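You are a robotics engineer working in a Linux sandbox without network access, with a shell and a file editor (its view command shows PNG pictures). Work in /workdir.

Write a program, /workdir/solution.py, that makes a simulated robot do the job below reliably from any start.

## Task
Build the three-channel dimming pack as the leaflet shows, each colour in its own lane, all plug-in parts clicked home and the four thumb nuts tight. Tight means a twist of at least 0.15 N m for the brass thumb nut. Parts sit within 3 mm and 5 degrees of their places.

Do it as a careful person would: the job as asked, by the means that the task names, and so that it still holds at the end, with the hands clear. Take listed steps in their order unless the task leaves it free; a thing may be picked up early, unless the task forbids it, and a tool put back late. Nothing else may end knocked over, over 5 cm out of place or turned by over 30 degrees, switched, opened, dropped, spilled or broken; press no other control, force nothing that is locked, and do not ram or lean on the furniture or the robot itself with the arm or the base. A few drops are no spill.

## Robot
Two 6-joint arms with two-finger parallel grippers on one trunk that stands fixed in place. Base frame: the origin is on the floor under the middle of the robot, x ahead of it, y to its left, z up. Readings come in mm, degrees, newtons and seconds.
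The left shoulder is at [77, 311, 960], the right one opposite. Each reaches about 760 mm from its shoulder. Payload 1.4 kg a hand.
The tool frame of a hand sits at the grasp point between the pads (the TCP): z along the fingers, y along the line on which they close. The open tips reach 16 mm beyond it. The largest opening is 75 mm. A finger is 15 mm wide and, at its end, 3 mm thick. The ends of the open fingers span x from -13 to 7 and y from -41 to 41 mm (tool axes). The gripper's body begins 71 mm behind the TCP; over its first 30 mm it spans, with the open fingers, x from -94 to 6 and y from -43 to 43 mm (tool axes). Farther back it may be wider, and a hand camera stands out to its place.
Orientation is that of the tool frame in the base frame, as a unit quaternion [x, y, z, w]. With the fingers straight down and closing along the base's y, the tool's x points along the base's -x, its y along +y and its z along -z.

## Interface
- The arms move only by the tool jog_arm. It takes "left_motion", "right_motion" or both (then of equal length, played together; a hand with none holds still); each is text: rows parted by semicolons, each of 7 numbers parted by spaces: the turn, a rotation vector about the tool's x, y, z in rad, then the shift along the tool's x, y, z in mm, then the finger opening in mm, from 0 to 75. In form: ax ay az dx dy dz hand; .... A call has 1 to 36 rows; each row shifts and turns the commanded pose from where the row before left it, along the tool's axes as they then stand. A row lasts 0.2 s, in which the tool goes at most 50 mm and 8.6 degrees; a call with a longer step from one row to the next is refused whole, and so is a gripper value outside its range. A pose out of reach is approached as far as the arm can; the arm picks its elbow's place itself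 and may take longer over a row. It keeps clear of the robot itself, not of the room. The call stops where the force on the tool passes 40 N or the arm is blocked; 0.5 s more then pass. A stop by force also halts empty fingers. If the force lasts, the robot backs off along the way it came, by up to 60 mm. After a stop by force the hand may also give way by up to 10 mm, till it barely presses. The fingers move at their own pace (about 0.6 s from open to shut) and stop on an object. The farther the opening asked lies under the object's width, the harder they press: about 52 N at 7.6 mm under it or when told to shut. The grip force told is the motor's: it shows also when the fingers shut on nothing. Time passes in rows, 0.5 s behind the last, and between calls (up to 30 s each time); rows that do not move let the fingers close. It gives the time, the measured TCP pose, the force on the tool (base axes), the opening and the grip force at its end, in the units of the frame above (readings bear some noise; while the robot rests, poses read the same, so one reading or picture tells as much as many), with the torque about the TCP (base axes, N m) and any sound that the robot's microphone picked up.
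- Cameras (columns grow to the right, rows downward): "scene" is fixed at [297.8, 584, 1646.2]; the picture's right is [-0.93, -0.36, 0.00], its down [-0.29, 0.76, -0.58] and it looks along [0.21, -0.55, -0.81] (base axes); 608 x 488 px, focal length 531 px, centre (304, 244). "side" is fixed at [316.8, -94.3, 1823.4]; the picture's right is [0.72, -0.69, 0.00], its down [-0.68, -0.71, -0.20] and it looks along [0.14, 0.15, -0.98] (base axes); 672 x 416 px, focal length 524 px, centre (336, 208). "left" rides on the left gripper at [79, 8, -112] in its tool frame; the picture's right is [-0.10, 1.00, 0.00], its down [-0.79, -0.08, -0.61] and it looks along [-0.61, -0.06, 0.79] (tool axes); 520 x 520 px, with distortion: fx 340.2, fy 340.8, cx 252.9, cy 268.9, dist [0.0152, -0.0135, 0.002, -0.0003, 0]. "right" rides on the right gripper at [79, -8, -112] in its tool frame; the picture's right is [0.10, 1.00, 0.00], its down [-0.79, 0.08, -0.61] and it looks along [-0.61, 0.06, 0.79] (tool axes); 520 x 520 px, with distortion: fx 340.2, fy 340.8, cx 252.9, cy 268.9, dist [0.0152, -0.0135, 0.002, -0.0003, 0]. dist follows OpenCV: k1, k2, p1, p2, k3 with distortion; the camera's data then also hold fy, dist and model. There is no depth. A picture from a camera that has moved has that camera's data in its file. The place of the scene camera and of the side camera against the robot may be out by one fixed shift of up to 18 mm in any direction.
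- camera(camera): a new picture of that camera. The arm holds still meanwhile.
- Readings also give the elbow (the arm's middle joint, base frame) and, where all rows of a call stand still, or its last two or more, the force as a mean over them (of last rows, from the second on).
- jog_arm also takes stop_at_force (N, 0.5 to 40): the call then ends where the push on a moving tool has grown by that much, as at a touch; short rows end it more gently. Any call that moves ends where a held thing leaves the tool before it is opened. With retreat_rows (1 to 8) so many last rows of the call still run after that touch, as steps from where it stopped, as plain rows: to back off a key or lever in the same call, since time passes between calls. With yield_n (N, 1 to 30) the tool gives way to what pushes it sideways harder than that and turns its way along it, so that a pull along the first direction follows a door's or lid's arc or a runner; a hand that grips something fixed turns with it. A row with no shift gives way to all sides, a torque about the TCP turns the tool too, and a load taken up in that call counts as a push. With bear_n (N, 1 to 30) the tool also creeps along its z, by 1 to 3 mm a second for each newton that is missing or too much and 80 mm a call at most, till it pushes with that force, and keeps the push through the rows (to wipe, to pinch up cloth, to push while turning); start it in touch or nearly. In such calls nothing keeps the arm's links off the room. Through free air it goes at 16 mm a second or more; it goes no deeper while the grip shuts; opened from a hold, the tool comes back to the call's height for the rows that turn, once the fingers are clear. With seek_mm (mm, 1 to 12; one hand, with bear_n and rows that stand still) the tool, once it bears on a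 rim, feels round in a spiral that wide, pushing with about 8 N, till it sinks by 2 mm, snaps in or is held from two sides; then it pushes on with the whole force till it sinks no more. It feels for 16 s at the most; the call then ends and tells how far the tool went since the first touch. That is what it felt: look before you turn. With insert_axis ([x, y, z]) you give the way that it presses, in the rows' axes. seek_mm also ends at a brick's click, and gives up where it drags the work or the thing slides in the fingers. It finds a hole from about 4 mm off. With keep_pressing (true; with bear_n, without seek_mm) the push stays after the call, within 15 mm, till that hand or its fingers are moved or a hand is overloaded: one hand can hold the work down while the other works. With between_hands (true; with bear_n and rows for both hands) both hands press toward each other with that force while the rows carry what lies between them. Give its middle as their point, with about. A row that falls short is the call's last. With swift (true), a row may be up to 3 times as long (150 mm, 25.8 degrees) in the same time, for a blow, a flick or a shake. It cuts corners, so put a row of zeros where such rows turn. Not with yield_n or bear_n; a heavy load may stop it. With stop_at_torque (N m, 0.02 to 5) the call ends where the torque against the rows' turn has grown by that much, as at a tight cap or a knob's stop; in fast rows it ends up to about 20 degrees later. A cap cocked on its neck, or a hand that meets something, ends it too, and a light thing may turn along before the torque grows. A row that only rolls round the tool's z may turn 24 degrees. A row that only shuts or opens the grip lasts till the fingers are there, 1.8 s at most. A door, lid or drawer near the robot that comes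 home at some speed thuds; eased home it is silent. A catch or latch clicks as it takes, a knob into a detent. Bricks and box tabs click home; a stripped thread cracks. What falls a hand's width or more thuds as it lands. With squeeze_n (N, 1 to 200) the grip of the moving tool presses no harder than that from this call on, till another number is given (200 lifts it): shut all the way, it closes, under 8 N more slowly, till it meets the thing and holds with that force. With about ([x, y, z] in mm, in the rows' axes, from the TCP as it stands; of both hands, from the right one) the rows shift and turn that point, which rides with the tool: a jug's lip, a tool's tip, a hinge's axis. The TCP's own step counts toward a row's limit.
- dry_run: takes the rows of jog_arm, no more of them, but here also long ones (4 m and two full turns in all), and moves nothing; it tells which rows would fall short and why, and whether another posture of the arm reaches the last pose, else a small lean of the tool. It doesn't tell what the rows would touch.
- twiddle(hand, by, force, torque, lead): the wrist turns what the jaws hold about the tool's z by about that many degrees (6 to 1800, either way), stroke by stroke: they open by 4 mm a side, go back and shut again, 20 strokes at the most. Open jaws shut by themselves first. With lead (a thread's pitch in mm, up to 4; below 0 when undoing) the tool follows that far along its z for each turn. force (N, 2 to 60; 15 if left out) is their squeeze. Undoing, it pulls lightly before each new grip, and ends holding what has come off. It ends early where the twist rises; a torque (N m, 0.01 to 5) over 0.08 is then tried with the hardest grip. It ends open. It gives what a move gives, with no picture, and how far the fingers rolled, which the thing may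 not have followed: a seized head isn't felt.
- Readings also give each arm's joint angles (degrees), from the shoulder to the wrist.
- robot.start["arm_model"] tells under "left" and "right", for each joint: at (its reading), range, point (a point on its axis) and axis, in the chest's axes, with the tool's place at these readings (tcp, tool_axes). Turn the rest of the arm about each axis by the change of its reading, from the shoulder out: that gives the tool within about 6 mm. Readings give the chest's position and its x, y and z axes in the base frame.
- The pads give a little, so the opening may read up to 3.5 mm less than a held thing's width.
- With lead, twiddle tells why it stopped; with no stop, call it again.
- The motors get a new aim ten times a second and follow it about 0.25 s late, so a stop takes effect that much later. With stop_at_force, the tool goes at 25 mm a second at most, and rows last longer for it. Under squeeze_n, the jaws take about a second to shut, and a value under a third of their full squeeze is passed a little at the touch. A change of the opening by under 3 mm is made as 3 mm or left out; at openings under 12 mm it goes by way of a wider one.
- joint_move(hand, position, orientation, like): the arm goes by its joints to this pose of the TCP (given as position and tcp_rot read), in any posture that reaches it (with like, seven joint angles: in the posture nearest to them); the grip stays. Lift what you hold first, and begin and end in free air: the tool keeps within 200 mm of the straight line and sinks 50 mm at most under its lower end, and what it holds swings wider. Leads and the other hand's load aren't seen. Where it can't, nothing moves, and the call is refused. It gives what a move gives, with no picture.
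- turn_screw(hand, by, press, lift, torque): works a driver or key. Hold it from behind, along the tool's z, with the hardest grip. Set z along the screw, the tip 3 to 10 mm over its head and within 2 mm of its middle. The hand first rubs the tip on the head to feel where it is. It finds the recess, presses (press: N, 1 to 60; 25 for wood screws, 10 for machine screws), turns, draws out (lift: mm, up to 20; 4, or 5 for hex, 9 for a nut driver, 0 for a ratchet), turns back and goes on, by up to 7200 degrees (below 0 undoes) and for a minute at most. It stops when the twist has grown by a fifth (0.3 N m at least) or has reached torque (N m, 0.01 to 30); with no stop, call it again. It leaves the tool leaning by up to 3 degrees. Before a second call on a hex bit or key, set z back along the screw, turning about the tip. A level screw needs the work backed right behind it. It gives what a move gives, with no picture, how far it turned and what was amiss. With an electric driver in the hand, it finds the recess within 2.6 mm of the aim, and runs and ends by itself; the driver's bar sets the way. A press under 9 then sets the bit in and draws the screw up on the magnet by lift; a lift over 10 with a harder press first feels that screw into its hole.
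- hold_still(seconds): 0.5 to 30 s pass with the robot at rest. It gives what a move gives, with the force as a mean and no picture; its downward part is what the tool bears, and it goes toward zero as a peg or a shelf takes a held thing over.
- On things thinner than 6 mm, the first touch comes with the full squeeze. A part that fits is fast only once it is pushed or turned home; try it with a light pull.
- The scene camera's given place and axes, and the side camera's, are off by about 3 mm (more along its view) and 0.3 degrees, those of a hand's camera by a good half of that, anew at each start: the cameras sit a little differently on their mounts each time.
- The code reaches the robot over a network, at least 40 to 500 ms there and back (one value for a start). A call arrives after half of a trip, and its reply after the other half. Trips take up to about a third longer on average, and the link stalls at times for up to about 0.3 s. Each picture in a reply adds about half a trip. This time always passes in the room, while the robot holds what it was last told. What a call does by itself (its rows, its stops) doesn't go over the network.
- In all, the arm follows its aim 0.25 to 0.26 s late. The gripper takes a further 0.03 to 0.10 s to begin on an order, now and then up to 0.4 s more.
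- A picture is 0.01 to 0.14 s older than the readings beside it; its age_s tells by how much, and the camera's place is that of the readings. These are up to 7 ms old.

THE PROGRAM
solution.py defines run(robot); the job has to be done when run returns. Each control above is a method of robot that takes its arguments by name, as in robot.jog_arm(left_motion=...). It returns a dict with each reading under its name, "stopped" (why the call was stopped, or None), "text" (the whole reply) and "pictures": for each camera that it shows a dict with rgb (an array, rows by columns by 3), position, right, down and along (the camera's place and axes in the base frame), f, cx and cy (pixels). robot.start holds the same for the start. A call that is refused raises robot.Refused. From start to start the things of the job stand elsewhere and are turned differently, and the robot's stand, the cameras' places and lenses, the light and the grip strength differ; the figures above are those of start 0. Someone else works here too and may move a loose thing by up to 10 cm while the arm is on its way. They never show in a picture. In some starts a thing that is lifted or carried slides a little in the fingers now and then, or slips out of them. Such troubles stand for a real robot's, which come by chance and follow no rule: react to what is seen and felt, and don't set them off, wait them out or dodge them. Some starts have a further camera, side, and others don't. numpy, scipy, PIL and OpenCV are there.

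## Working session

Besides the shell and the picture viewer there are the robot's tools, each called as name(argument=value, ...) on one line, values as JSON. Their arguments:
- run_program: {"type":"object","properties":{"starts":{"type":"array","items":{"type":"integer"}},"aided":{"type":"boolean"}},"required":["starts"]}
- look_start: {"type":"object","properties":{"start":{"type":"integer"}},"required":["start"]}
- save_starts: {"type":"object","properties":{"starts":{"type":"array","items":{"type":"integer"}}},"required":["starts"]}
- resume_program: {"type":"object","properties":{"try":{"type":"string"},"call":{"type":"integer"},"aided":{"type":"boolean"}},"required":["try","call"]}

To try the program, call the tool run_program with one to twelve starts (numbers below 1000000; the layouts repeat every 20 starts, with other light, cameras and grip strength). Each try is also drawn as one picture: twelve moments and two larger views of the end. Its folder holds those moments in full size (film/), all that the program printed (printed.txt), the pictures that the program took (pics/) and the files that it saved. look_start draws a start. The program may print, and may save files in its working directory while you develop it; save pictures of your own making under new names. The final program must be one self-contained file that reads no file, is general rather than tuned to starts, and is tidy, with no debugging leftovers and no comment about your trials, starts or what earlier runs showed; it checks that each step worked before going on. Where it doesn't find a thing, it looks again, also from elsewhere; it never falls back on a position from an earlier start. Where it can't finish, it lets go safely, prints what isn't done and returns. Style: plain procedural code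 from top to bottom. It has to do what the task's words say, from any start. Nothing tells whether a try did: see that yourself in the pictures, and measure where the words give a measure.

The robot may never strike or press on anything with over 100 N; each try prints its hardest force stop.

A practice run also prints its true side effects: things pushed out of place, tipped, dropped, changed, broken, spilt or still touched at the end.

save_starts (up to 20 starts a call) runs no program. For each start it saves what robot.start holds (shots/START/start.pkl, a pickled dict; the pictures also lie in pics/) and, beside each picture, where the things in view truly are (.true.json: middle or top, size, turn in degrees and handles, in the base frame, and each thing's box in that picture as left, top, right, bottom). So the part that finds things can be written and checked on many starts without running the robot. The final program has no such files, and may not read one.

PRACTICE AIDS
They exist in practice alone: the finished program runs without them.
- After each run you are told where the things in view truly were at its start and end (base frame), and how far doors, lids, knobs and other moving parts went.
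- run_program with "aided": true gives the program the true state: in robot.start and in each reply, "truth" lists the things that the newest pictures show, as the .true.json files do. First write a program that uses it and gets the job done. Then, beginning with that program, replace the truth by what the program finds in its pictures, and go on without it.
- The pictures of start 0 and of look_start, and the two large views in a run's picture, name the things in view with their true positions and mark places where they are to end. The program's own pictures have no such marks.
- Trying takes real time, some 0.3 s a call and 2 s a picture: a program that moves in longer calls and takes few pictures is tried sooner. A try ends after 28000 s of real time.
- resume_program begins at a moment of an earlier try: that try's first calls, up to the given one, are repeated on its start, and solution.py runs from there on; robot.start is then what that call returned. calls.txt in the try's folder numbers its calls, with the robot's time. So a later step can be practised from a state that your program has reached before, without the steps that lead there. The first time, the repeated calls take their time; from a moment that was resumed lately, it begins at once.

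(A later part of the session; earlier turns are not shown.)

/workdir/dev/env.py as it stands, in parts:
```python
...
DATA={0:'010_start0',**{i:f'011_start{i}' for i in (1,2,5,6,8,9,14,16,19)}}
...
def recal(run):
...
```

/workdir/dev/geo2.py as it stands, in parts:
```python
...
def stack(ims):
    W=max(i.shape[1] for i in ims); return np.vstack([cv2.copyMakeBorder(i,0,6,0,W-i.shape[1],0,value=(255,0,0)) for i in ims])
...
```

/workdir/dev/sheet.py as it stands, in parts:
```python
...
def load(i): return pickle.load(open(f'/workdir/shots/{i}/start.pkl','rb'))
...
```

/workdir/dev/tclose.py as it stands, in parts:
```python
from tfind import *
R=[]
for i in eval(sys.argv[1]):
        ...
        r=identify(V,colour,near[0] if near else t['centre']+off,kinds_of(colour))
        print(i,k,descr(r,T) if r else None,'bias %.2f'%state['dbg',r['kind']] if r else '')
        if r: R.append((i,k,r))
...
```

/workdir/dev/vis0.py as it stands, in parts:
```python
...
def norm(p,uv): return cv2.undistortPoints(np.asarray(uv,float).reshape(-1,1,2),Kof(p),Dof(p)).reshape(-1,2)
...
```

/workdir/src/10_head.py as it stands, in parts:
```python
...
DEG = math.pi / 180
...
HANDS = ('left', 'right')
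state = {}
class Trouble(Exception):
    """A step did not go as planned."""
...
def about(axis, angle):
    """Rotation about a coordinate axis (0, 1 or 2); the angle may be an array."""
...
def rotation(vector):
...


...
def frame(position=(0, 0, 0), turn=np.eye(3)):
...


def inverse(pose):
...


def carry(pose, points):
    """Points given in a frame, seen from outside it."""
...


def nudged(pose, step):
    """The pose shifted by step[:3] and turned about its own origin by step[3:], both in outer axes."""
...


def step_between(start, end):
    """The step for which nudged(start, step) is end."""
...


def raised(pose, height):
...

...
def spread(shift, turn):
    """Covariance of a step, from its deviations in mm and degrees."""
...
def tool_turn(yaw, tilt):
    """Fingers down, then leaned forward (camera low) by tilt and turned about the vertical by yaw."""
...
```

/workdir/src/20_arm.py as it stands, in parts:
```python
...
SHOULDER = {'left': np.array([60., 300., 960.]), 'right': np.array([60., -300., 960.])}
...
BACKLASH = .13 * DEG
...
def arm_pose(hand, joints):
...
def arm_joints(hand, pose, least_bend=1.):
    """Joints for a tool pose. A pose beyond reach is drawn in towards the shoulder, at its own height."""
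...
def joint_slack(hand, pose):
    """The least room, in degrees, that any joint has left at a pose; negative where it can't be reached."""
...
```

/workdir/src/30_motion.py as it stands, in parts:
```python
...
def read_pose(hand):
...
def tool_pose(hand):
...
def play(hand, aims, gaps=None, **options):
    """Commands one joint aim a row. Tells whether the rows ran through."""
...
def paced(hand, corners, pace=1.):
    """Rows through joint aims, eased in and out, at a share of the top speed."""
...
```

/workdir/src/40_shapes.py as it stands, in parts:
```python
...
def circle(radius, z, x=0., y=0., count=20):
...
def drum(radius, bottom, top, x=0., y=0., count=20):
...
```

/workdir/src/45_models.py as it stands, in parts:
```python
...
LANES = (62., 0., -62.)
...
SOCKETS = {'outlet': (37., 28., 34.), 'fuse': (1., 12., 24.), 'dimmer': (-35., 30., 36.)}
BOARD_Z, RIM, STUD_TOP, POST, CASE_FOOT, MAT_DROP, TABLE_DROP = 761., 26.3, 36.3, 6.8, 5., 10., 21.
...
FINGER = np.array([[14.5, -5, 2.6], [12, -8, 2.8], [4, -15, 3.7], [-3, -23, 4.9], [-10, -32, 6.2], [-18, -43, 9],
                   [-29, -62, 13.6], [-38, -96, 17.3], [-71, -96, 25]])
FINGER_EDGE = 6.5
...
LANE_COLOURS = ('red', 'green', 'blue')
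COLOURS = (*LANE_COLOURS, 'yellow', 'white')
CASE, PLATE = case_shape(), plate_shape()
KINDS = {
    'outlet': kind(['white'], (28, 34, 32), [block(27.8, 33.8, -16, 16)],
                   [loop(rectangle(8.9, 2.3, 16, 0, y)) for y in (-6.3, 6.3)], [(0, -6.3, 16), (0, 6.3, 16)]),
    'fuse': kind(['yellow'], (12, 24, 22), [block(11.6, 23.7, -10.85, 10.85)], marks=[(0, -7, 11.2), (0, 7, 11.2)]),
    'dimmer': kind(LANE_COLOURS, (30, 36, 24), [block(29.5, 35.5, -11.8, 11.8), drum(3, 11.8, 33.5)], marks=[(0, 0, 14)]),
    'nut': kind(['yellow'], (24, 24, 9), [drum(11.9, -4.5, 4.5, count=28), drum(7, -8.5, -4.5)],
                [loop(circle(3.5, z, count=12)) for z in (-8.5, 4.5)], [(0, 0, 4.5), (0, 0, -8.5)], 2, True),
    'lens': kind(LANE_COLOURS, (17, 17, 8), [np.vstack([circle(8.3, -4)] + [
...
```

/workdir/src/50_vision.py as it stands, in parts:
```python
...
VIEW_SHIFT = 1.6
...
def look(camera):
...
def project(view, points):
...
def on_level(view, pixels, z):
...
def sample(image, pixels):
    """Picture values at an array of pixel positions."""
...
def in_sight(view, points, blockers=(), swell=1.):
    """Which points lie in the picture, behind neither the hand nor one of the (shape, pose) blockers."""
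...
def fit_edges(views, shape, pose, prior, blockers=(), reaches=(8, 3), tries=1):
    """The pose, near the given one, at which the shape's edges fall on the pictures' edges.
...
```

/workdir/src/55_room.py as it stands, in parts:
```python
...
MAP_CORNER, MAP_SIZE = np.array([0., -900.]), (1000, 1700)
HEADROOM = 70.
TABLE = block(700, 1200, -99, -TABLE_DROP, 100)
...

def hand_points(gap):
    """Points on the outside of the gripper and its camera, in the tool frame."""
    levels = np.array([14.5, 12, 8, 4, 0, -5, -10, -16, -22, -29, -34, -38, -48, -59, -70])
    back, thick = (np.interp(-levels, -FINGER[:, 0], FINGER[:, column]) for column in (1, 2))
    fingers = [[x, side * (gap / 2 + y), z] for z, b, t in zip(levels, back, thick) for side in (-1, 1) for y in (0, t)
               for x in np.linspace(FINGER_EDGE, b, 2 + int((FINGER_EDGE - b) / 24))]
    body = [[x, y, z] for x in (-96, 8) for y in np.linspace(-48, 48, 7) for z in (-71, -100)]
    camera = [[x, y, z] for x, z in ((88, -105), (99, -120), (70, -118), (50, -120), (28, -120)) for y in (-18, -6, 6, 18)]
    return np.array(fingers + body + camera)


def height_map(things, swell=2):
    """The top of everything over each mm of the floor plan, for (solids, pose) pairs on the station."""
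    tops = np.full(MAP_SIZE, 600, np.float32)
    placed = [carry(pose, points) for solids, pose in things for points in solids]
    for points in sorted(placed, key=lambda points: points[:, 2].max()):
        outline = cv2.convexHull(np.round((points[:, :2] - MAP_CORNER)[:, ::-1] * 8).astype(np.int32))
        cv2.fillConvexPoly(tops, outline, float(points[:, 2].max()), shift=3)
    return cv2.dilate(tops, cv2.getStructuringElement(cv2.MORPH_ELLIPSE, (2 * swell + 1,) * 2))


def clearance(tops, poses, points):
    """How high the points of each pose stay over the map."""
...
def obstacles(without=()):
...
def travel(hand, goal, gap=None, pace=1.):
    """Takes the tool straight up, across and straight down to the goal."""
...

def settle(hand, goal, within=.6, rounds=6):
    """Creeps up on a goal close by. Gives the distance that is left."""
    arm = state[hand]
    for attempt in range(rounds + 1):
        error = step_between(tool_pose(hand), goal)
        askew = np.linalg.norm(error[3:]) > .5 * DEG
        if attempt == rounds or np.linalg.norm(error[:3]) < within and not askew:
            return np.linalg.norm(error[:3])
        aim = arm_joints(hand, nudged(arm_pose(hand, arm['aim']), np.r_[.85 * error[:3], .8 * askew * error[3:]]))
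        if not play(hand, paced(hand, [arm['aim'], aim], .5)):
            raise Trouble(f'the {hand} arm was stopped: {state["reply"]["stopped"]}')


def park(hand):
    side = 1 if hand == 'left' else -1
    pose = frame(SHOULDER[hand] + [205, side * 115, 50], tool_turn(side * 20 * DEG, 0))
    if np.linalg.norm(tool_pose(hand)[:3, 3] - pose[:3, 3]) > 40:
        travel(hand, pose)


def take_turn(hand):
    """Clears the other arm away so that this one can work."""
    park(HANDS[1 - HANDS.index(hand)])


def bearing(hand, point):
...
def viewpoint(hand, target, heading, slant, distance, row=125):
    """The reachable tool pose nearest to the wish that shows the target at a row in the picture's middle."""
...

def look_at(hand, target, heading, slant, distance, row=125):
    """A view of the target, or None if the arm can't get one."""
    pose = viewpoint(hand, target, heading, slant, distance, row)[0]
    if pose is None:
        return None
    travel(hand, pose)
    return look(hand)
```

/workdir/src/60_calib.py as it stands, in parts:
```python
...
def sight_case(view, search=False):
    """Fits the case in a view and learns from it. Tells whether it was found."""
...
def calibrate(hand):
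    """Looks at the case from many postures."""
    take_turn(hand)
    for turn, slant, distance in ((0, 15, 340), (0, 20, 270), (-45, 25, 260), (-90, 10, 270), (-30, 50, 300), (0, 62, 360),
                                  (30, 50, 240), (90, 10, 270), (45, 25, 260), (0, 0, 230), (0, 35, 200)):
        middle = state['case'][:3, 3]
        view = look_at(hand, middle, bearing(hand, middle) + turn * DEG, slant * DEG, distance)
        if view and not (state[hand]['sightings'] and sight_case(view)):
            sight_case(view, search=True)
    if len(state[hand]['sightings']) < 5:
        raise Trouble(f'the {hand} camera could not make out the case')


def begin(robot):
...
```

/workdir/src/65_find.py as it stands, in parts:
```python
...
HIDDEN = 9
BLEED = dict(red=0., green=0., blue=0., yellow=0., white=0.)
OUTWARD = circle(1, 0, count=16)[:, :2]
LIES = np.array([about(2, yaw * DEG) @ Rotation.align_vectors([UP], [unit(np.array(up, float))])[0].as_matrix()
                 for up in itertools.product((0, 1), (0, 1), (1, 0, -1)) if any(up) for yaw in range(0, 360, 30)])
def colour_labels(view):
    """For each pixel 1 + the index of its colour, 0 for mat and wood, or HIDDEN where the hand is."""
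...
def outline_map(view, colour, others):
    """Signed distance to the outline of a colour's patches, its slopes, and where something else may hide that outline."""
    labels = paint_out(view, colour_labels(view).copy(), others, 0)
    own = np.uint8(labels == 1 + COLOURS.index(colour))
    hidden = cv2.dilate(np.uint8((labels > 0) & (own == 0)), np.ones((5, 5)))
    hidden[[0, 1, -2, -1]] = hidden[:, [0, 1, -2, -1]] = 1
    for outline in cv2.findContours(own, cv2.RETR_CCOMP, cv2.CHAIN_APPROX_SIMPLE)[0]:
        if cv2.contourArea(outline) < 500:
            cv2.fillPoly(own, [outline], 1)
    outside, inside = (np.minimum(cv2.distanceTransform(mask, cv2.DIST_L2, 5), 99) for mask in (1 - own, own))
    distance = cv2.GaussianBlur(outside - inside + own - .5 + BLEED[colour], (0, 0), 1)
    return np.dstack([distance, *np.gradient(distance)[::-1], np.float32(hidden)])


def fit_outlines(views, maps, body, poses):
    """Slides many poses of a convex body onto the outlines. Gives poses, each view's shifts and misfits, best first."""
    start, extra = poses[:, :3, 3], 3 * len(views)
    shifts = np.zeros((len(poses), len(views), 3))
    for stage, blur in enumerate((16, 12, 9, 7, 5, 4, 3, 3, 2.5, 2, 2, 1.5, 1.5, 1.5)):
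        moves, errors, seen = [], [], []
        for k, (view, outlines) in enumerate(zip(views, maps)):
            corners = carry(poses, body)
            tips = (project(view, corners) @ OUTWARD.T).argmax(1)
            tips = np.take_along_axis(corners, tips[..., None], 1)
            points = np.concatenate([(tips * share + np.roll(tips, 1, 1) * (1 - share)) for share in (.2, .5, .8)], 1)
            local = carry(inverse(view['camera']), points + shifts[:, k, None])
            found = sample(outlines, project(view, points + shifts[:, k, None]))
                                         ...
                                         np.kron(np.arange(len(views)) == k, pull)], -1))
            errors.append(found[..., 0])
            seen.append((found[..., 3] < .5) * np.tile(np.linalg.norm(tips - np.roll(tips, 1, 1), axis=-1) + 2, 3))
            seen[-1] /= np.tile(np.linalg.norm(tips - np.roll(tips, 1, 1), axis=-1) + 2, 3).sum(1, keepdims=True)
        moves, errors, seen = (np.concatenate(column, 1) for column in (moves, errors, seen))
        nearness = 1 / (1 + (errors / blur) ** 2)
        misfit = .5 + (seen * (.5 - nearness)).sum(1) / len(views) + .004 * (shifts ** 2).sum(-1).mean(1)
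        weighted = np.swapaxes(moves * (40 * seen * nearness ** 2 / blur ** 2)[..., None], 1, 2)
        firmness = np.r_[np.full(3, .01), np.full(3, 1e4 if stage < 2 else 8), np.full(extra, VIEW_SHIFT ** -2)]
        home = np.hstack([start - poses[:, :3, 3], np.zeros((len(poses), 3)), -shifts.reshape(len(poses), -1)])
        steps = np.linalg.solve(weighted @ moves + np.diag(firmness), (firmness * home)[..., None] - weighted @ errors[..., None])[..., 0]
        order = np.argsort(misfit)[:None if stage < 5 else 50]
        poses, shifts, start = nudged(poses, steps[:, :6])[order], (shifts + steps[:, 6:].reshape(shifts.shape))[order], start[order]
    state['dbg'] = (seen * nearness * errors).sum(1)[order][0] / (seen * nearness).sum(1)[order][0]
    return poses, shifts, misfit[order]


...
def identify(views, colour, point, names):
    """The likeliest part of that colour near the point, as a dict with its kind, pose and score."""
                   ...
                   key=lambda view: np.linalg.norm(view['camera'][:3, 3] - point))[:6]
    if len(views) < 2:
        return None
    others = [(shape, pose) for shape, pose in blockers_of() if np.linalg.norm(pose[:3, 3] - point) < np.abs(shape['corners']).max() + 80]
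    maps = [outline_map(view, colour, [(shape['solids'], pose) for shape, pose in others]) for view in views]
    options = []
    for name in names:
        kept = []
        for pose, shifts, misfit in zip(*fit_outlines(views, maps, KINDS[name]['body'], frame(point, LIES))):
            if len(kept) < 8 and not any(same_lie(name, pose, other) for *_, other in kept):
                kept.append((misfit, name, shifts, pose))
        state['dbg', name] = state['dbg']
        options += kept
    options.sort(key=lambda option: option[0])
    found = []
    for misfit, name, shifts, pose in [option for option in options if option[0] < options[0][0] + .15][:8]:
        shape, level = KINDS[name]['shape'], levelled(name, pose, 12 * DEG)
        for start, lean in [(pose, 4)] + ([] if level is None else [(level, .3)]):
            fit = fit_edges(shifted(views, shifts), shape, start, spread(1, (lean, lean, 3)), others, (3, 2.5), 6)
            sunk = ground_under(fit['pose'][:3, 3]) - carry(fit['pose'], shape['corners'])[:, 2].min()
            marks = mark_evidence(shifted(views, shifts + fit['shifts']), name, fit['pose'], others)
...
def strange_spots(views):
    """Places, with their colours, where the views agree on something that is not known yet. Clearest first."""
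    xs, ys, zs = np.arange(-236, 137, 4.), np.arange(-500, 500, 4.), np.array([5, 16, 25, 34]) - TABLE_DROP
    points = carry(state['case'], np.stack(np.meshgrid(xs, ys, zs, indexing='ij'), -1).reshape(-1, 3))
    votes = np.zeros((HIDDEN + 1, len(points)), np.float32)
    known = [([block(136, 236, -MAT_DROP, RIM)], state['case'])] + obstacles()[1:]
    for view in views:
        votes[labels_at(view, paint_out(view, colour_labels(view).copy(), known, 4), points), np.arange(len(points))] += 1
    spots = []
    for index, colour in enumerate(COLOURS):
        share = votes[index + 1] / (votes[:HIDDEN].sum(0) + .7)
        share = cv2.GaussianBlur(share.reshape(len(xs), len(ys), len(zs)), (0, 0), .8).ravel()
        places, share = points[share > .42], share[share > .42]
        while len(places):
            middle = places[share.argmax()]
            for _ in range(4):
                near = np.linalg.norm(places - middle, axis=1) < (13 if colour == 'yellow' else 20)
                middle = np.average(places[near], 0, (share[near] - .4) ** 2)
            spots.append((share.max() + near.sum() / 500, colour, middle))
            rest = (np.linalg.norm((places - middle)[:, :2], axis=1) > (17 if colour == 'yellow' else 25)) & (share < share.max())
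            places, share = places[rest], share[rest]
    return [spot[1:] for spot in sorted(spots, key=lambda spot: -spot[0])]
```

View /workdir/tmp/a.png

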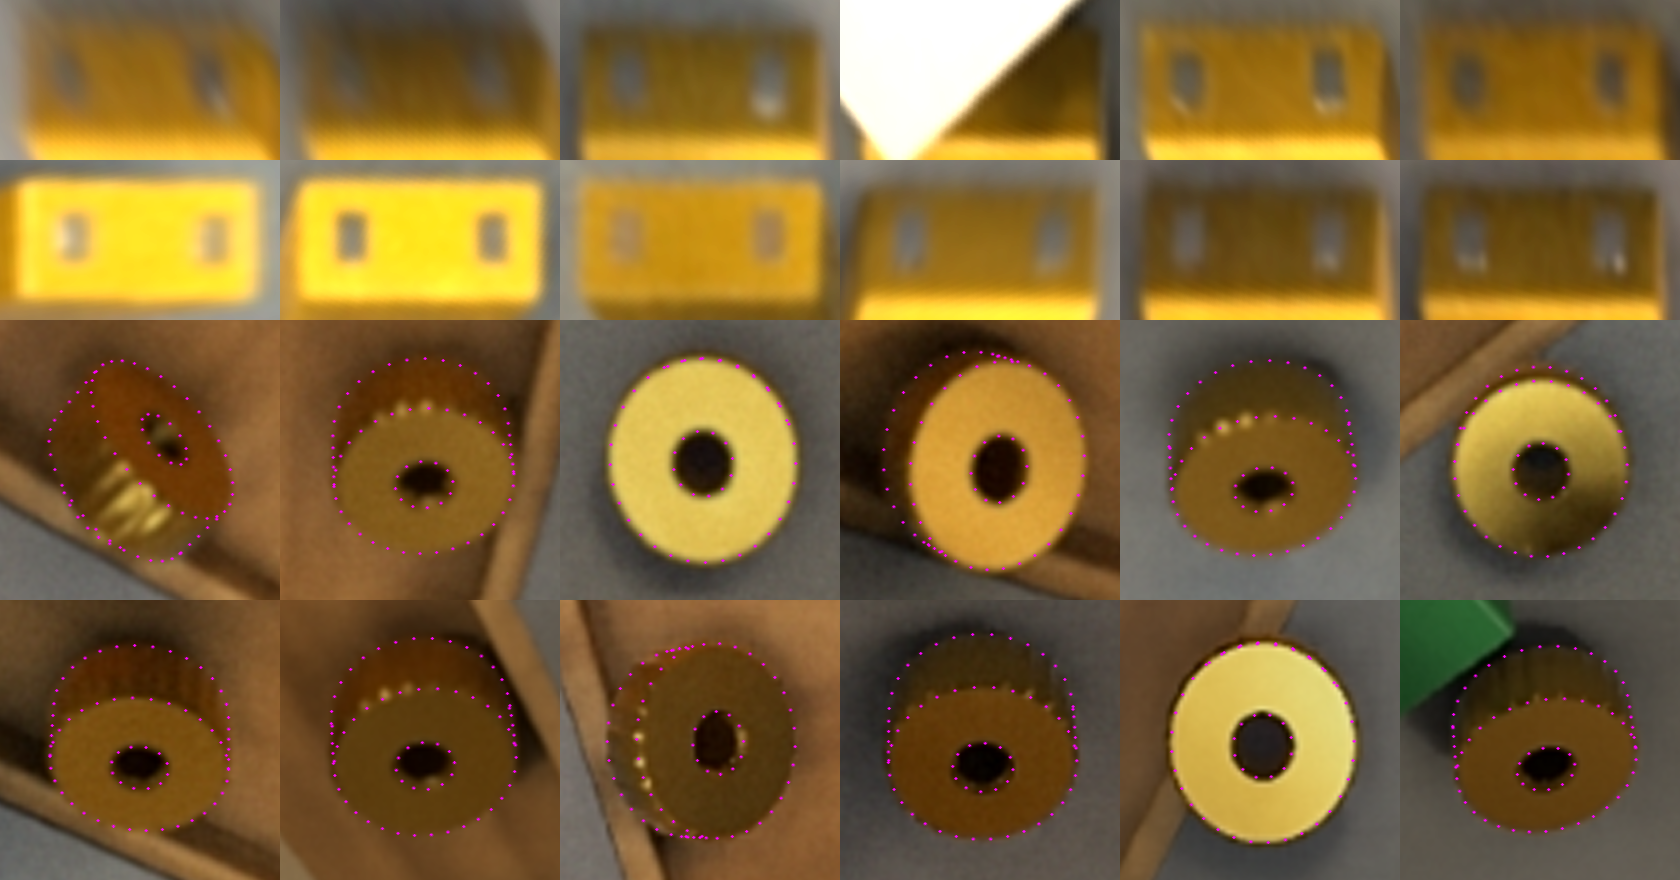

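```bash
cd /workdir; python3 - <<'E'
def sub(f,a,b):
    s=open(f).read(); assert a in s,(f,a); open(f,'w').write(s.replace(a,b))
f='src/65_find.py'
sub(f,"BLEED = dict(red=0., green=0., blue=0., yellow=0., white=0.)\n","")
sub(f," + BLEED[colour]","")
sub(f,"    state['dbg'] = (seen * nearness * errors).sum(1)[order][0] / (seen * nearness).sum(1)[order][0]\n","")
sub(f,"        state['dbg', name] = state['dbg']\n","")
sub(f,"def fit_outlines(views, maps, body, poses):","def fit_outlines(views, maps, body, poses, prior):")
sub(f,"    start, extra = poses[:, :3, 3], 3 * len(views)\n    shifts = np.zeros((len(poses), len(views), 3))\n",
"    start, shifts = poses, np.zeros((len(poses), len(views), 3))\n    firmness = np.diag(np.r_[np.zeros(6), np.full(3 * len(views), VIEW_SHIFT ** -2 if len(views) > 1 else 1e4)])\n    firmness[:6, :6] = np.linalg.inv(prior)\n")
sub(f,'''        firmness = np.r_[np.full(3, .01), np.full(3, 1e4 if stage < 2 else 8), np.full(extra, VIEW_SHIFT ** -2)]
        home = np.hstack([start - poses[:, :3, 3], np.zeros((len(poses), 3)), -shifts.reshape(len(poses), -1)])
        steps = np.linalg.solve(weighted @ moves + np.diag(firmness), (firmness * home)[..., None] - weighted @ errors[..., None])[..., 0]
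''','''        home = np.hstack([step_between(poses, start), -shifts.reshape(len(poses), -1)])
        damping = np.diag(np.r_[np.zeros(3), np.full(3, 1e4 if stage < 2 else 4), np.zeros(3 * len(views))])
        steps = np.linalg.solve(weighted @ moves + firmness + damping, (home @ firmness)[..., None] - weighted @ errors[..., None])[..., 0]
''')
sub(f,"frame(point, LIES))):","frame(point, LIES), spread(10, 40))):")
sub(f,"xs, ys, zs = np.arange(-236, 137, 4.)","xs, ys, zs = np.arange(-244, 230, 4.)")
sub(f,'''    points = carry(state['case'], np.stack(np.meshgrid(xs, ys, zs, indexing='ij'), -1).reshape(-1, 3))
''','''    points = np.stack(np.meshgrid(xs, ys, zs, indexing='ij'), -1).reshape(-1, 3)
    open_floor = (points[:, 0] < 132) | (np.abs(points[:, 1] + 10) > 255) & (points[:, 1] < 430)
    points = carry(state['case'], points)
''')
sub(f,"share = votes[index + 1] / (votes[:HIDDEN].sum(0) + .7)","share = open_floor * votes[index + 1] / (votes[:HIDDEN].sum(0) + .7)")
sub('src/45_models.py',"circle(3.5, z, count=12)","circle(3.9, z, count=12)")
sub('src/45_models.py',"drum(7, -8.5, -4.5)","drum(7.1, -8.5, -4.5)")
sub('dev/tclose.py',",'bias %.2f'%state['dbg',r['kind']] if r else ''",",'bias 0'")
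f='src/55_room.py'
s=open(f).read(); a=s.index('def hand_points'); b=s.index('def height_map')
s=s[:a]+'''def hand_points(gap):
    """Points on the outside of the gripper, its camera and the wrist, in the tool frame."""
    lengths = np.r_[0, np.cumsum(np.linalg.norm(np.diff(FINGER[:, :2], axis=0), axis=1))]
    back = np.column_stack([np.interp(np.arange(0, lengths[-1] - 15, 6), lengths, column) for column in FINGER.T])
    front = [(z, FINGER_EDGE, np.interp(-z, -FINGER[:, 0], FINGER[:, 2])) for z in np.arange(FINGER[0, 0], -70, -7)]
    fingers = [[x, side * (gap / 2 + y), z] for z, x, thick in [*back, *front] for side in (-1, 1) for y in (0, thick)]
    body = [[x, y, z] for x in (-96, 8) for y in np.linspace(-48, 48, 7) for z in (-71, -100)]
    camera = [[x, y, z] for x, z in ((88, -105), (99, -120), (70, -118), (50, -120), (28, -120)) for y in (-18, -6, 6, 18)]
    return np.vstack([fingers, body, camera, circle(45, -170, -44, count=6), circle(45, -250, -44, count=6)])


'''+s[b:]
s=s.replace("HEADROOM = 70.","HEADROOM = 62.")
a=s.index('def settle'); b=s.index('def park')
s=s[:a]+'''def nudge(hand, step, pace=.5):
    """Shifts the commanded pose by a small step, taking up the first joint's backlash."""
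    arm = state[hand]
    aim = arm_joints(hand, nudged(arm_pose(hand, arm['aim']), step))
    swing = aim[0] - arm['aim'][0]
    slack = arm['swing'] - arm_joints(hand, read_pose(hand))[0] + BACKLASH * np.sign(swing)
    aim[0] += slack * min(1, abs(swing) / (.04 * DEG)) ** 2
    if not play(hand, paced(hand, [arm['aim'], aim], pace)):
        raise Trouble(f'the {hand} arm was stopped: {state["reply"]["stopped"]}')


def settle(hand, goal, within=.5, rounds=6):
    """Creeps up on a goal close by. Gives the distance that is left."""
    for attempt in range(rounds + 1):
        error = step_between(tool_pose(hand), goal)
        askew = np.linalg.norm(error[3:]) > .6 * DEG
        if attempt == rounds or np.linalg.norm(error[:3]) < within and not askew:
            return np.linalg.norm(error[:3])
        nudge(hand, np.r_[.9 * error[:3], .8 * askew * error[3:]])


'''+s[b:]
open(f,'w').write(s)
f='src/60_calib.py'
sub(f,'''    take_turn(hand)
    for turn, slant''','''    take_turn(hand)
    greys = []
    for turn, slant''')
sub(f,'''            sight_case(view, search=True)
''','''            sight_case(view, search=True)
        if view:
            beside = carry(state['case'], np.linspace([-95, -110, -MAT_DROP], [-95, 110, -MAT_DROP], 20))
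            greys.extend(sample(view['image'], project(view, beside))[in_sight(view, beside)])
''')
sub(f,'''could not make out the case')
''','''could not make out the case')
    state[hand]['grey'] = np.median(greys, 0)
''')
E
cat > src/68_stock.py <<'E'
# ---------------------------------------------------------------------------------------------------- keeping stock

QUANTITIES = dict(outlet=3, fuse=3, dimmer=1, nut=4, lens=1, knob=1)


def parts_of(name, colour=None):
    return [part for part in state['parts'] if part['kind'] == name and colour in (None, part['colour'])]


def forget(part):
    state['parts'] = [other for other in state['parts'] if other is not part]


def missing(colour):
    """The kinds of which a part of this colour has not been found."""
    return [name for name in KINDS if colour in KINDS[name]['colours'] and len(parts_of(name, colour)) < QUANTITIES[name]]


def nearer_hand(point):
    return min(HANDS, key=lambda hand: np.linalg.norm(SHOULDER[hand] - point))


def close_views(hand, point, angles=((-55, 40), (0, 10), (55, 40)), distance=195):
    take_turn(hand)
    views = [look_at(hand, point, bearing(hand, point) + turn * DEG, slant * DEG, distance, 75.) for turn, slant in angles]
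    return [view for view in views if view]


def examine(colour, point, names, hand=None):
    """Identifies a part from close by, with more views of its top where it could lie either way."""
    hand = hand or nearer_hand(point)
    views = close_views(hand, point)
    part = identify(views, colour, point, names)
    for turn in (0, 180, 90, 270):
        if not part or part['score'] < -.15 or part['lead'] > .1 and part['score'] > .3:
            break
        top = part['pose'][:3, 2]
        view = look_at(hand, part['pose'][:3, 3], math.atan2(-top[1], -top[0]) + turn * DEG, 55 * DEG, 195, 75.)
        views += [view] if view else []
        part = identify(views, colour, part['pose'][:3, 3], names) or part
    return dict(part, examined=True) if part and part['score'] > 0 else None


def take_stock(views):
    """Adds the parts that the views show and that are not known yet."""
    for closely in (False, True):
        for colour, point in strange_spots(views)[:40 if not closely else 12]:
            taken = any(np.linalg.norm(part['pose'][:3, 3] - point) < 13 for part in state['parts'])
            if missing(colour) and not taken:
                part = examine(colour, point, missing(colour)) if closely else identify(views, colour, point, missing(colour))
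                if part and (closely or part['score'] > .25 and (part['lead'] > .1 or part['kind'] != 'dimmer')):
                    state['parts'].append(part)
        if not any(missing(colour) for colour in COLOURS):
            return


def find_plate(views):
    """Finds the plate by its red and blue rings."""
    rings = {'red': [], 'blue': []}
    for view, colour in itertools.product(views, rings):
        mask = np.uint8(colour_labels(view) == 1 + COLOURS.index(colour))
        for outline in cv2.findContours(mask, cv2.RETR_LIST, cv2.CHAIN_APPROX_NONE)[0]:
            points = on_level(view, outline[:, 0], BOARD_Z + 4)
            radii = np.linalg.norm(points - points.mean(0), axis=1)
            if 14 < radii.mean() < 24 and radii.std() < 1.1:
                rings[colour].append((view, points.mean(0)))
    for (view, red), (other, blue) in itertools.product(*rings.values()):
        if view is other and abs(np.linalg.norm(red - blue) - 124) < 8:
            pose = frame((red + blue) / 2, about(2, math.atan2(blue[0] - red[0], red[1] - blue[1]))) @ frame([35, 0, 0])
            fit = fit_edges([view], PLATE, pose, spread(3, 1), (), (10, 4, 2.5), 30)
            if fit['match'] > .55:
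                state['parts'].append(dict(kind='plate', colour='black', shape=PLATE, pose=fit['pose']))
                return


def survey(hand, spots):
    take_turn(hand)
    views = []
    for x, y, turn, slant in spots:
        point = carry(state['case'], [[x, y, -MAT_DROP]])[0]
        views.append(look_at(hand, point, bearing(hand, point) + turn * DEG, slant * DEG, 300, 75.))
    return [view for view in views if view]


def survey_all():
    """Looks over the whole mat with both hands."""
    near, far = ((-165, -45, 25), (-165, 45, 25), (-70, 0, 5)), ((50, -35, 30), (50, 35, 30))
    views = survey('right', [(x, y, turn, slant) for y in (-330, -170) for x, turn, slant in near + far[:1]])
    views += survey('left', [(x, y, turn, slant) for y in (0, 170, 340) for x, turn, slant in near + far * (y > 0)])
    if not parts_of('plate'):
        find_plate(views)
    take_stock(views)


E
cat > src/70_grasp.py <<'E'
# ---------------------------------------------------------------------------------------------------- choosing grasps

PINCH = np.array([-1., 0., 8.])
PAD = np.array([[x, 0, z] for x in np.arange(-7.5, 6, 1.5) for z in np.arange(-9, 14, 1.5)])
HALF_TURN = frame(turn=about(2, np.array([0, math.pi])))
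OPENING, APPROACH, NO = 9., 26., -1e3


def grasps_of(name):
    """Tool poses in a part's frame, with the widths gripped, a merit, and a family that tells axis and angle."""
    if ('grasps', name) not in state:
        size, is_round, found = KINDS[name]['size'], KINDS[name]['round'], []
        for axis in (1,) if is_round else (1, 0):
            half = np.array([3.5 if is_round else size[1 - axis] / 2, size[2] / 2])
            offsets = [(u, 0, v) for u in np.arange(-6, 7, 2) for v in np.arange(-4, 5) * max(half[1] / 4, 2)]
            angles = np.repeat(np.arange(-180, 180, 4), len(offsets))
            poses = frame(np.tile(offsets, (90, 1)), tool_turn(0., angles * DEG)) @ frame(-PINCH)
            pads = carry(poses, PAD)[..., ::2]
            touch = (np.abs(pads) < half - .7).all(-1)
            share = touch.sum(1) * 1.5 ** 2 / min(170, 4 * (half - .7).prod())
            middle = (pads * touch[..., None]).sum(1) / np.maximum(touch.sum(1), 1)[:, None]
            merit = 2 * np.minimum(share, 1) - np.abs(middle) @ [.1, .03] - .4 * (size[axis] < 15)
            keep = share > .36
            found.append((frame(turn=about(2, (1 - axis) * math.pi / 2)) @ poses[keep], np.full(keep.sum(), size[axis]),
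                          merit[keep], angles[keep] + 1000 * axis))
        state['grasps', name] = dict(zip(('poses', 'widths', 'merits', 'families'), map(np.concatenate, zip(*found))))
    return state['grasps', name]


def symmetries(name):
    return frame(turn=about(2, np.arange(0, 360, 12) * DEG)) if KINDS[name]['round'] else HALF_TURN


def room_at(poses, gaps, tops):
    """Clearance of the open hand at each pose, over a height map or else over level ground at height 0."""
    room = np.zeros(len(poses))
    for gap in np.unique(gaps):
        points = hand_points(gap)
        for chunk in np.array_split(np.flatnonzero(gaps == gap), 1 + len(poses) // 2000):
            room[chunk] = clearance(tops, poses[chunk], points) if tops is not None else (poses[chunk, 2, :3] @ points.T).min(1) + poses[chunk, 2, 3]
    return room


def ease(hand, poses, gaps, tops, wanted=True):
    """How well the hand can take each pose: about 0 at best, NO where it can't. Without a hand, reach is not checked."""
    scores, gaps = np.full(poses.shape[:-2], NO), np.broadcast_to(gaps, poses.shape[:-2])
    able = (poses[..., 2, 2] < -.55) & (np.abs(poses[..., 2, 1]) < .8) & wanted
    slack = np.full(able.sum(), 99.)
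    if hand:
        slack = np.minimum(joint_slack(hand, poses[able]), joint_slack(hand, raised(poses[able], APPROACH)))
    able[able], slack = slack > 2, slack[slack > 2]
    room = room_at(poses[able], gaps[able], tops)
    merit = -np.maximum(1 - slack / 12, 0) ** 2 - np.maximum(1 - room / 4, 0) - .8 * (1 + poses[able][:, 2, 2])
    scores[able] = np.where(room > 1.2, merit, NO)
    return scores


def best_of_families(scores, families, count):
    """Indices of the best feasible grasps, one of each family, spread over the families."""
    order = np.argsort(-scores)
    order = order[scores[order] > NO / 2]
    order = order[np.sort(np.unique(families[order], return_index=True)[1])]
    return order if len(order) <= count else order[np.sort(np.unique(families[order] // 16, return_index=True)[1])][:count]


def grounded(name, turn):
    """The part with that turn, its lowest point at height 0."""
    pose = frame(turn=turn)
    return raised(pose, -carry(pose, KINDS[name]['shape']['corners'])[..., 2].min(-1))


def setting_down(name, rest):
    """For each grasp: how well it sets the part down in a resting pose, and the tool's pose for that.

    Where the hand can't lean far enough, the part is let go a little tipped and falls the rest of the way.
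    """
    grasps = grasps_of(name)
    axes = (rest @ grasps['poses'])[:, :3, 1]
    tips = np.array([0, 3, -3, 6, -6, 9, -9, 12, -12, 15, -15])[:, None] * DEG
    turns = rotation((tips[..., None] * axes).reshape(-1, 3)).reshape(len(tips), -1, 3, 3) @ rest[:3, :3]
    tools = raised(grounded(name, turns), .6) @ grasps['poses']
    scores = ease(None, tools, grasps['widths'] + OPENING, None, np.abs(axes[:, 2]) < .1) - (tips / (11 * DEG)) ** 2
    return scores.max(0), np.take_along_axis(tools, scores.argmax(0)[None, :, None, None], 0)[0]


def free_places(part):
    """Frames on the mat, turned every way, with nothing close by."""
    spots = np.array([[x, y, -MAT_DROP] for x in np.arange(-170, 90, 26) for y in np.arange(-350, 350, 28)])
    spots = frame(carry(state['case'], spots))
    spots = spots[clearance(height_map(obstacles([part]), 4), spots, np.vstack([circle(r, 1, count=16) for r in (0, 14, 28)])) > 0]
    return (spots[:, None] @ frame(turn=about(2, np.arange(0, 360, 20) * DEG))).reshape(-1, 4, 4)


def plan_staging(part, now, rest, wanted, tops):
    """The best way to set the part down, in a resting pose, where a wanted grasp can take it up again."""
    grasps, places = grasps_of(part['kind']), free_places(part)
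    gaps = grasps['widths'] + OPENING
    setting, tools = setting_down(part['kind'], rest)
    takes, puts = np.full(len(places), NO), []
    for hand in HANDS:
        for turned in rest @ HALF_TURN:
            scores = wanted[hand] + grasps['merits'] + ease(None, turned @ grasps['poses'], gaps, None, wanted[hand] > NO / 2)
            for k in best_of_families(scores, grasps['families'], 5):
                takes = np.maximum(takes, scores[k] + ease(hand, places @ turned @ grasps['poses'][k], gaps[k], tops, takes < scores[k]))
    for hand in HANDS:
        scores = now[hand].max(0) + grasps['merits'] + setting
        for k in best_of_families(scores, grasps['families'], 6):
            total = scores[k] + takes + ease(hand, places @ tools[k], gaps[k], tops, takes > NO / 2)
            total -= np.linalg.norm(places[:, :3, 3] - part['pose'][:3, 3], axis=1) / 1500
            puts.append((total.max(), hand, k, places[total.argmax()]))
    score, hand, k, place = max(puts, key=lambda put: put[0], default=(NO,) * 4)
    if score < NO / 2:
        return None
    turned = symmetries(part['kind'])[now[hand][:, k].argmax()]
    return dict(score=score, hand=hand, turned=turned, grasp=grasps['poses'][k], width=grasps['widths'][k],
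                release=place @ tools[k] @ inverse(grasps['poses'][k]), rest=place @ rest)


def plan_move(part, seat):
    """How to bring a part to its seat, or a step nearer to it: a plan with a release pose is such a step."""
    name, grasps = part['kind'], grasps_of(part['kind'])
    turns, tops = symmetries(name)[:, None], height_map(obstacles([part]))
    now = {hand: ease(hand, part['pose'] @ turns @ grasps['poses'], grasps['widths'] + OPENING, tops) for hand in HANDS}
    there = {hand: ease(hand, seat @ turns @ grasps['poses'], grasps['widths'] + 5, tops) for hand in HANDS}
    totals = {hand: now[hand].max(0) + there[hand].max(0) + grasps['merits'] for hand in HANDS}
    hand = max(HANDS, key=lambda hand: totals[hand].max())
    k = totals[hand].argmax()
    direct = dict(score=totals[hand][k], hand=hand, turned=turns[now[hand][:, k].argmax(), 0], grasp=grasps['poses'][k],
                  width=grasps['widths'][k], seat=seat @ turns[there[hand][:, k].argmax(), 0])
    if direct['score'] > -1.5:
        return direct
    upright = grounded(name, np.eye(3))
    plan = plan_staging(part, now, upright, {hand: there[hand].max(0) for hand in HANDS}, tops)
    if direct['score'] > NO / 2 and not (plan and plan['score'] > 1 and not part.get('staged')):
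        return direct
    if plan:
        return plan
    uprighting = dict.fromkeys(HANDS, setting_down(name, upright)[0])
    plans = [plan_staging(part, now, grounded(name, about(axis, side * math.pi / 2)), uprighting, tops)
             for axis in ((1,) if KINDS[name]['round'] else (0, 1)) for side in (-1, 1)]
    return max(filter(None, plans), key=lambda plan: plan['score'], default=None)


E
python3 - <<'E'
f='/workdir/src/55_room.py'
s=open(f).read()
s=s.replace('''def look_at(hand, target, heading, slant, distance, row=125):''','''def look_at(hand, target, heading, slant, distance, gap=None):''').replace("pose = viewpoint(hand, target, heading, slant, distance, row)[0]","pose = viewpoint(hand, target, heading, slant, distance)[0]").replace("    travel(hand, pose)\n    return look(hand)","    travel(hand, pose, gap)\n    return look(hand)")
open(f,'w').write(s)
E
cat > dev/tplan.py <<'E'
from env import *
def seat_of(name,y):
    if name in SOCKETS: return state['case']@frame([SOCKETS[name][0],y,KINDS[name]['size'][2]/2])
def tiltyaw(T): return 'tilt %.0f yaw %.0f'%(math.atan2(T[2,0],-T[2,2])/DEG*-1, math.atan2(-T[0,1],T[1,1])/DEG)
if __name__=='__main__':
  R=[x for s in 'ab' for x in pickle.load(open(f'../tmp/close{s}.pkl','rb'))]
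  for i in eval(sys.argv[1]):
    recal(DATA[i]); state['parts']=[r for j,k,r in R if j==i]+[dict(kind='plate',colour='black',shape=PLATE,pose=state['case']@frame([27,-262,4]))]; print('==',i,state['case'][:2,3])
    for name in ('outlet','fuse','dimmer'):
        for y,c in list(zip(LANES,LANE_COLOURS))[::-1]:
            P=[p for p in parts_of(name,c if name=='dimmer' else None) if not p.get('done')]
            if not P: continue
            p=P[0]; seat=seat_of(name,y); out=f'{name} {c} tilt {math.acos(np.clip(p["pose"][2,2],-1,1))/DEG:.0f}:'
            for step in range(4):
                t=time.time(); plan=plan_move(p,seat)
                if not plan: out+=' NONE'; break
                out+=f" | {plan['hand'][0]} w{plan['width']:.0f} {plan['score']:.1f} {tiltyaw(p['pose']@plan['turned']@plan['grasp'])} -> {tiltyaw(plan.get('seat',plan.get('release'))@plan['grasp'])} {'SEAT' if 'seat' in plan else 'tip %.0f'%(np.linalg.norm(step_between(plan['release'],plan['rest'])[3:])/DEG)} {time.time()-t:.1f}s"
                if 'seat' in plan: break
                p['pose']=plan['rest']; p['staged']=True
            p['pose']=seat; p['done']=True; print(out)
E
cd dev; python3 tplan.py "[0,9]"
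```

```text
== 0 [598.89   3.39]
outlet blue tilt 1: | l w34 2.4 tilt 33 yaw -1 -> tilt 32 yaw 40 tip 0 0.4s | r w34 1.3 tilt 40 yaw 40 -> tilt 40 yaw -1 SEAT 0.1s
outlet green tilt 1: | l w34 1.2 tilt 49 yaw -1 -> tilt 48 yaw -1 SEAT 0.1s
outlet red tilt 1: | l w34 1.3 tilt 41 yaw -1 -> tilt 40 yaw -1 SEAT 0.1s
fuse blue tilt 91: | l w24 0.4 tilt -1 yaw -14 -> tilt -2 yaw 80 tip 0 0.9s | l w24 -0.4 tilt -30 yaw -100 -> tilt 54 yaw 20 tip 6 0.2s | r w24 0.4 tilt 32 yaw 20 -> tilt 32 yaw -1 SEAT 0.1s
fuse green tilt 90: | l w24 0.1 tilt -2 yaw 85 -> tilt -2 yaw 60 tip 0 0.8s | l w24 -0.5 tilt -30 yaw -120 -> tilt 54 yaw -0 tip 6 0.2s | l w24 0.1 tilt 40 yaw -0 -> tilt 40 yaw -1 SEAT 0.1s
fuse red tilt 91: | l w24 0.3 tilt 1 yaw -124 -> tilt 2 yaw 80 tip 0 0.9s | l w24 -0.2 tilt -30 yaw 80 -> tilt 54 yaw -0 tip 6 0.2s | l w24 0.4 tilt 32 yaw -0 -> tilt 32 yaw -1 SEAT 0.1s
dimmer blue tilt 90: | l w36 2.5 tilt 10 yaw -61 -> tilt 10 yaw 100 tip 0 1.5s | l w36 0.7 tilt -38 yaw 100 -> tilt 52 yaw -1 SEAT 0.1s
dimmer green tilt 91: | l w36 1.8 tilt 55 yaw -22 -> tilt -33 yaw 80 tip 3 0.4s | l w36 0.9 tilt 32 yaw -100 -> tilt 32 yaw -1 SEAT 0.1s
dimmer red tilt 0: | l w36 1.1 tilt 24 yaw -1 -> tilt 24 yaw -1 SEAT 0.1s
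== 9 [446.92 -89.37]
outlet blue tilt 89: | l w28 2.3 tilt 19 yaw 0 -> tilt 18 yaw -90 tip 0 0.9s | l w28 2.5 tilt -30 yaw -90 -> tilt 54 yaw -90 tip 6 0.3s | r w34 1.8 tilt 8 yaw -0 -> tilt 8 yaw 0 SEAT 0.1s
outlet green tilt 0: | r w34 1.8 tilt 8 yaw -41 -> tilt 8 yaw 0 SEAT 0.2s
outlet red tilt 0: | l w34 1.6 tilt 20 yaw -96 -> tilt 20 yaw 0 SEAT 0.1s
fuse blue tilt 90: | l w24 0.3 tilt -30 yaw 70 -> tilt 54 yaw -100 tip 6 0.3s | r w12 0.9 tilt -0 yaw 170 -> tilt -0 yaw 90 SEAT 0.2s
fuse green tilt 90: | l w24 0.0 tilt -2 yaw -131 -> tilt -2 yaw 80 tip 0 1.0s | l w24 0.3 tilt -30 yaw 80 -> tilt 54 yaw 40 tip 6 0.3s | r w12 0.9 tilt -0 yaw -50 -> tilt -0 yaw 90 SEAT 0.1s
fuse red tilt 90: | l w24 0.2 tilt -2 yaw 38 -> tilt -2 yaw -120 tip 0 1.0s | l w24 0.4 tilt -30 yaw 60 -> tilt 54 yaw 40 tip 6 0.3s | r w12 0.9 tilt -0 yaw -50 -> tilt -0 yaw 90 SEAT 0.1s
dimmer blue tilt 129: | l w36 2.4 tilt -27 yaw 88 -> tilt 11 yaw 20 tip 3 1.6s | l w36 0.0 tilt -34 yaw 20 -> tilt 56 yaw 0 SEAT 0.1s
dimmer green tilt 90: | l w36 0.7 tilt -38 yaw -152 -> tilt 52 yaw 0 SEAT 0.1s
dimmer red tilt 90: | l w36 0.0 tilt -34 yaw 100 -> tilt 56 yaw 0 SEAT 0.1s
```

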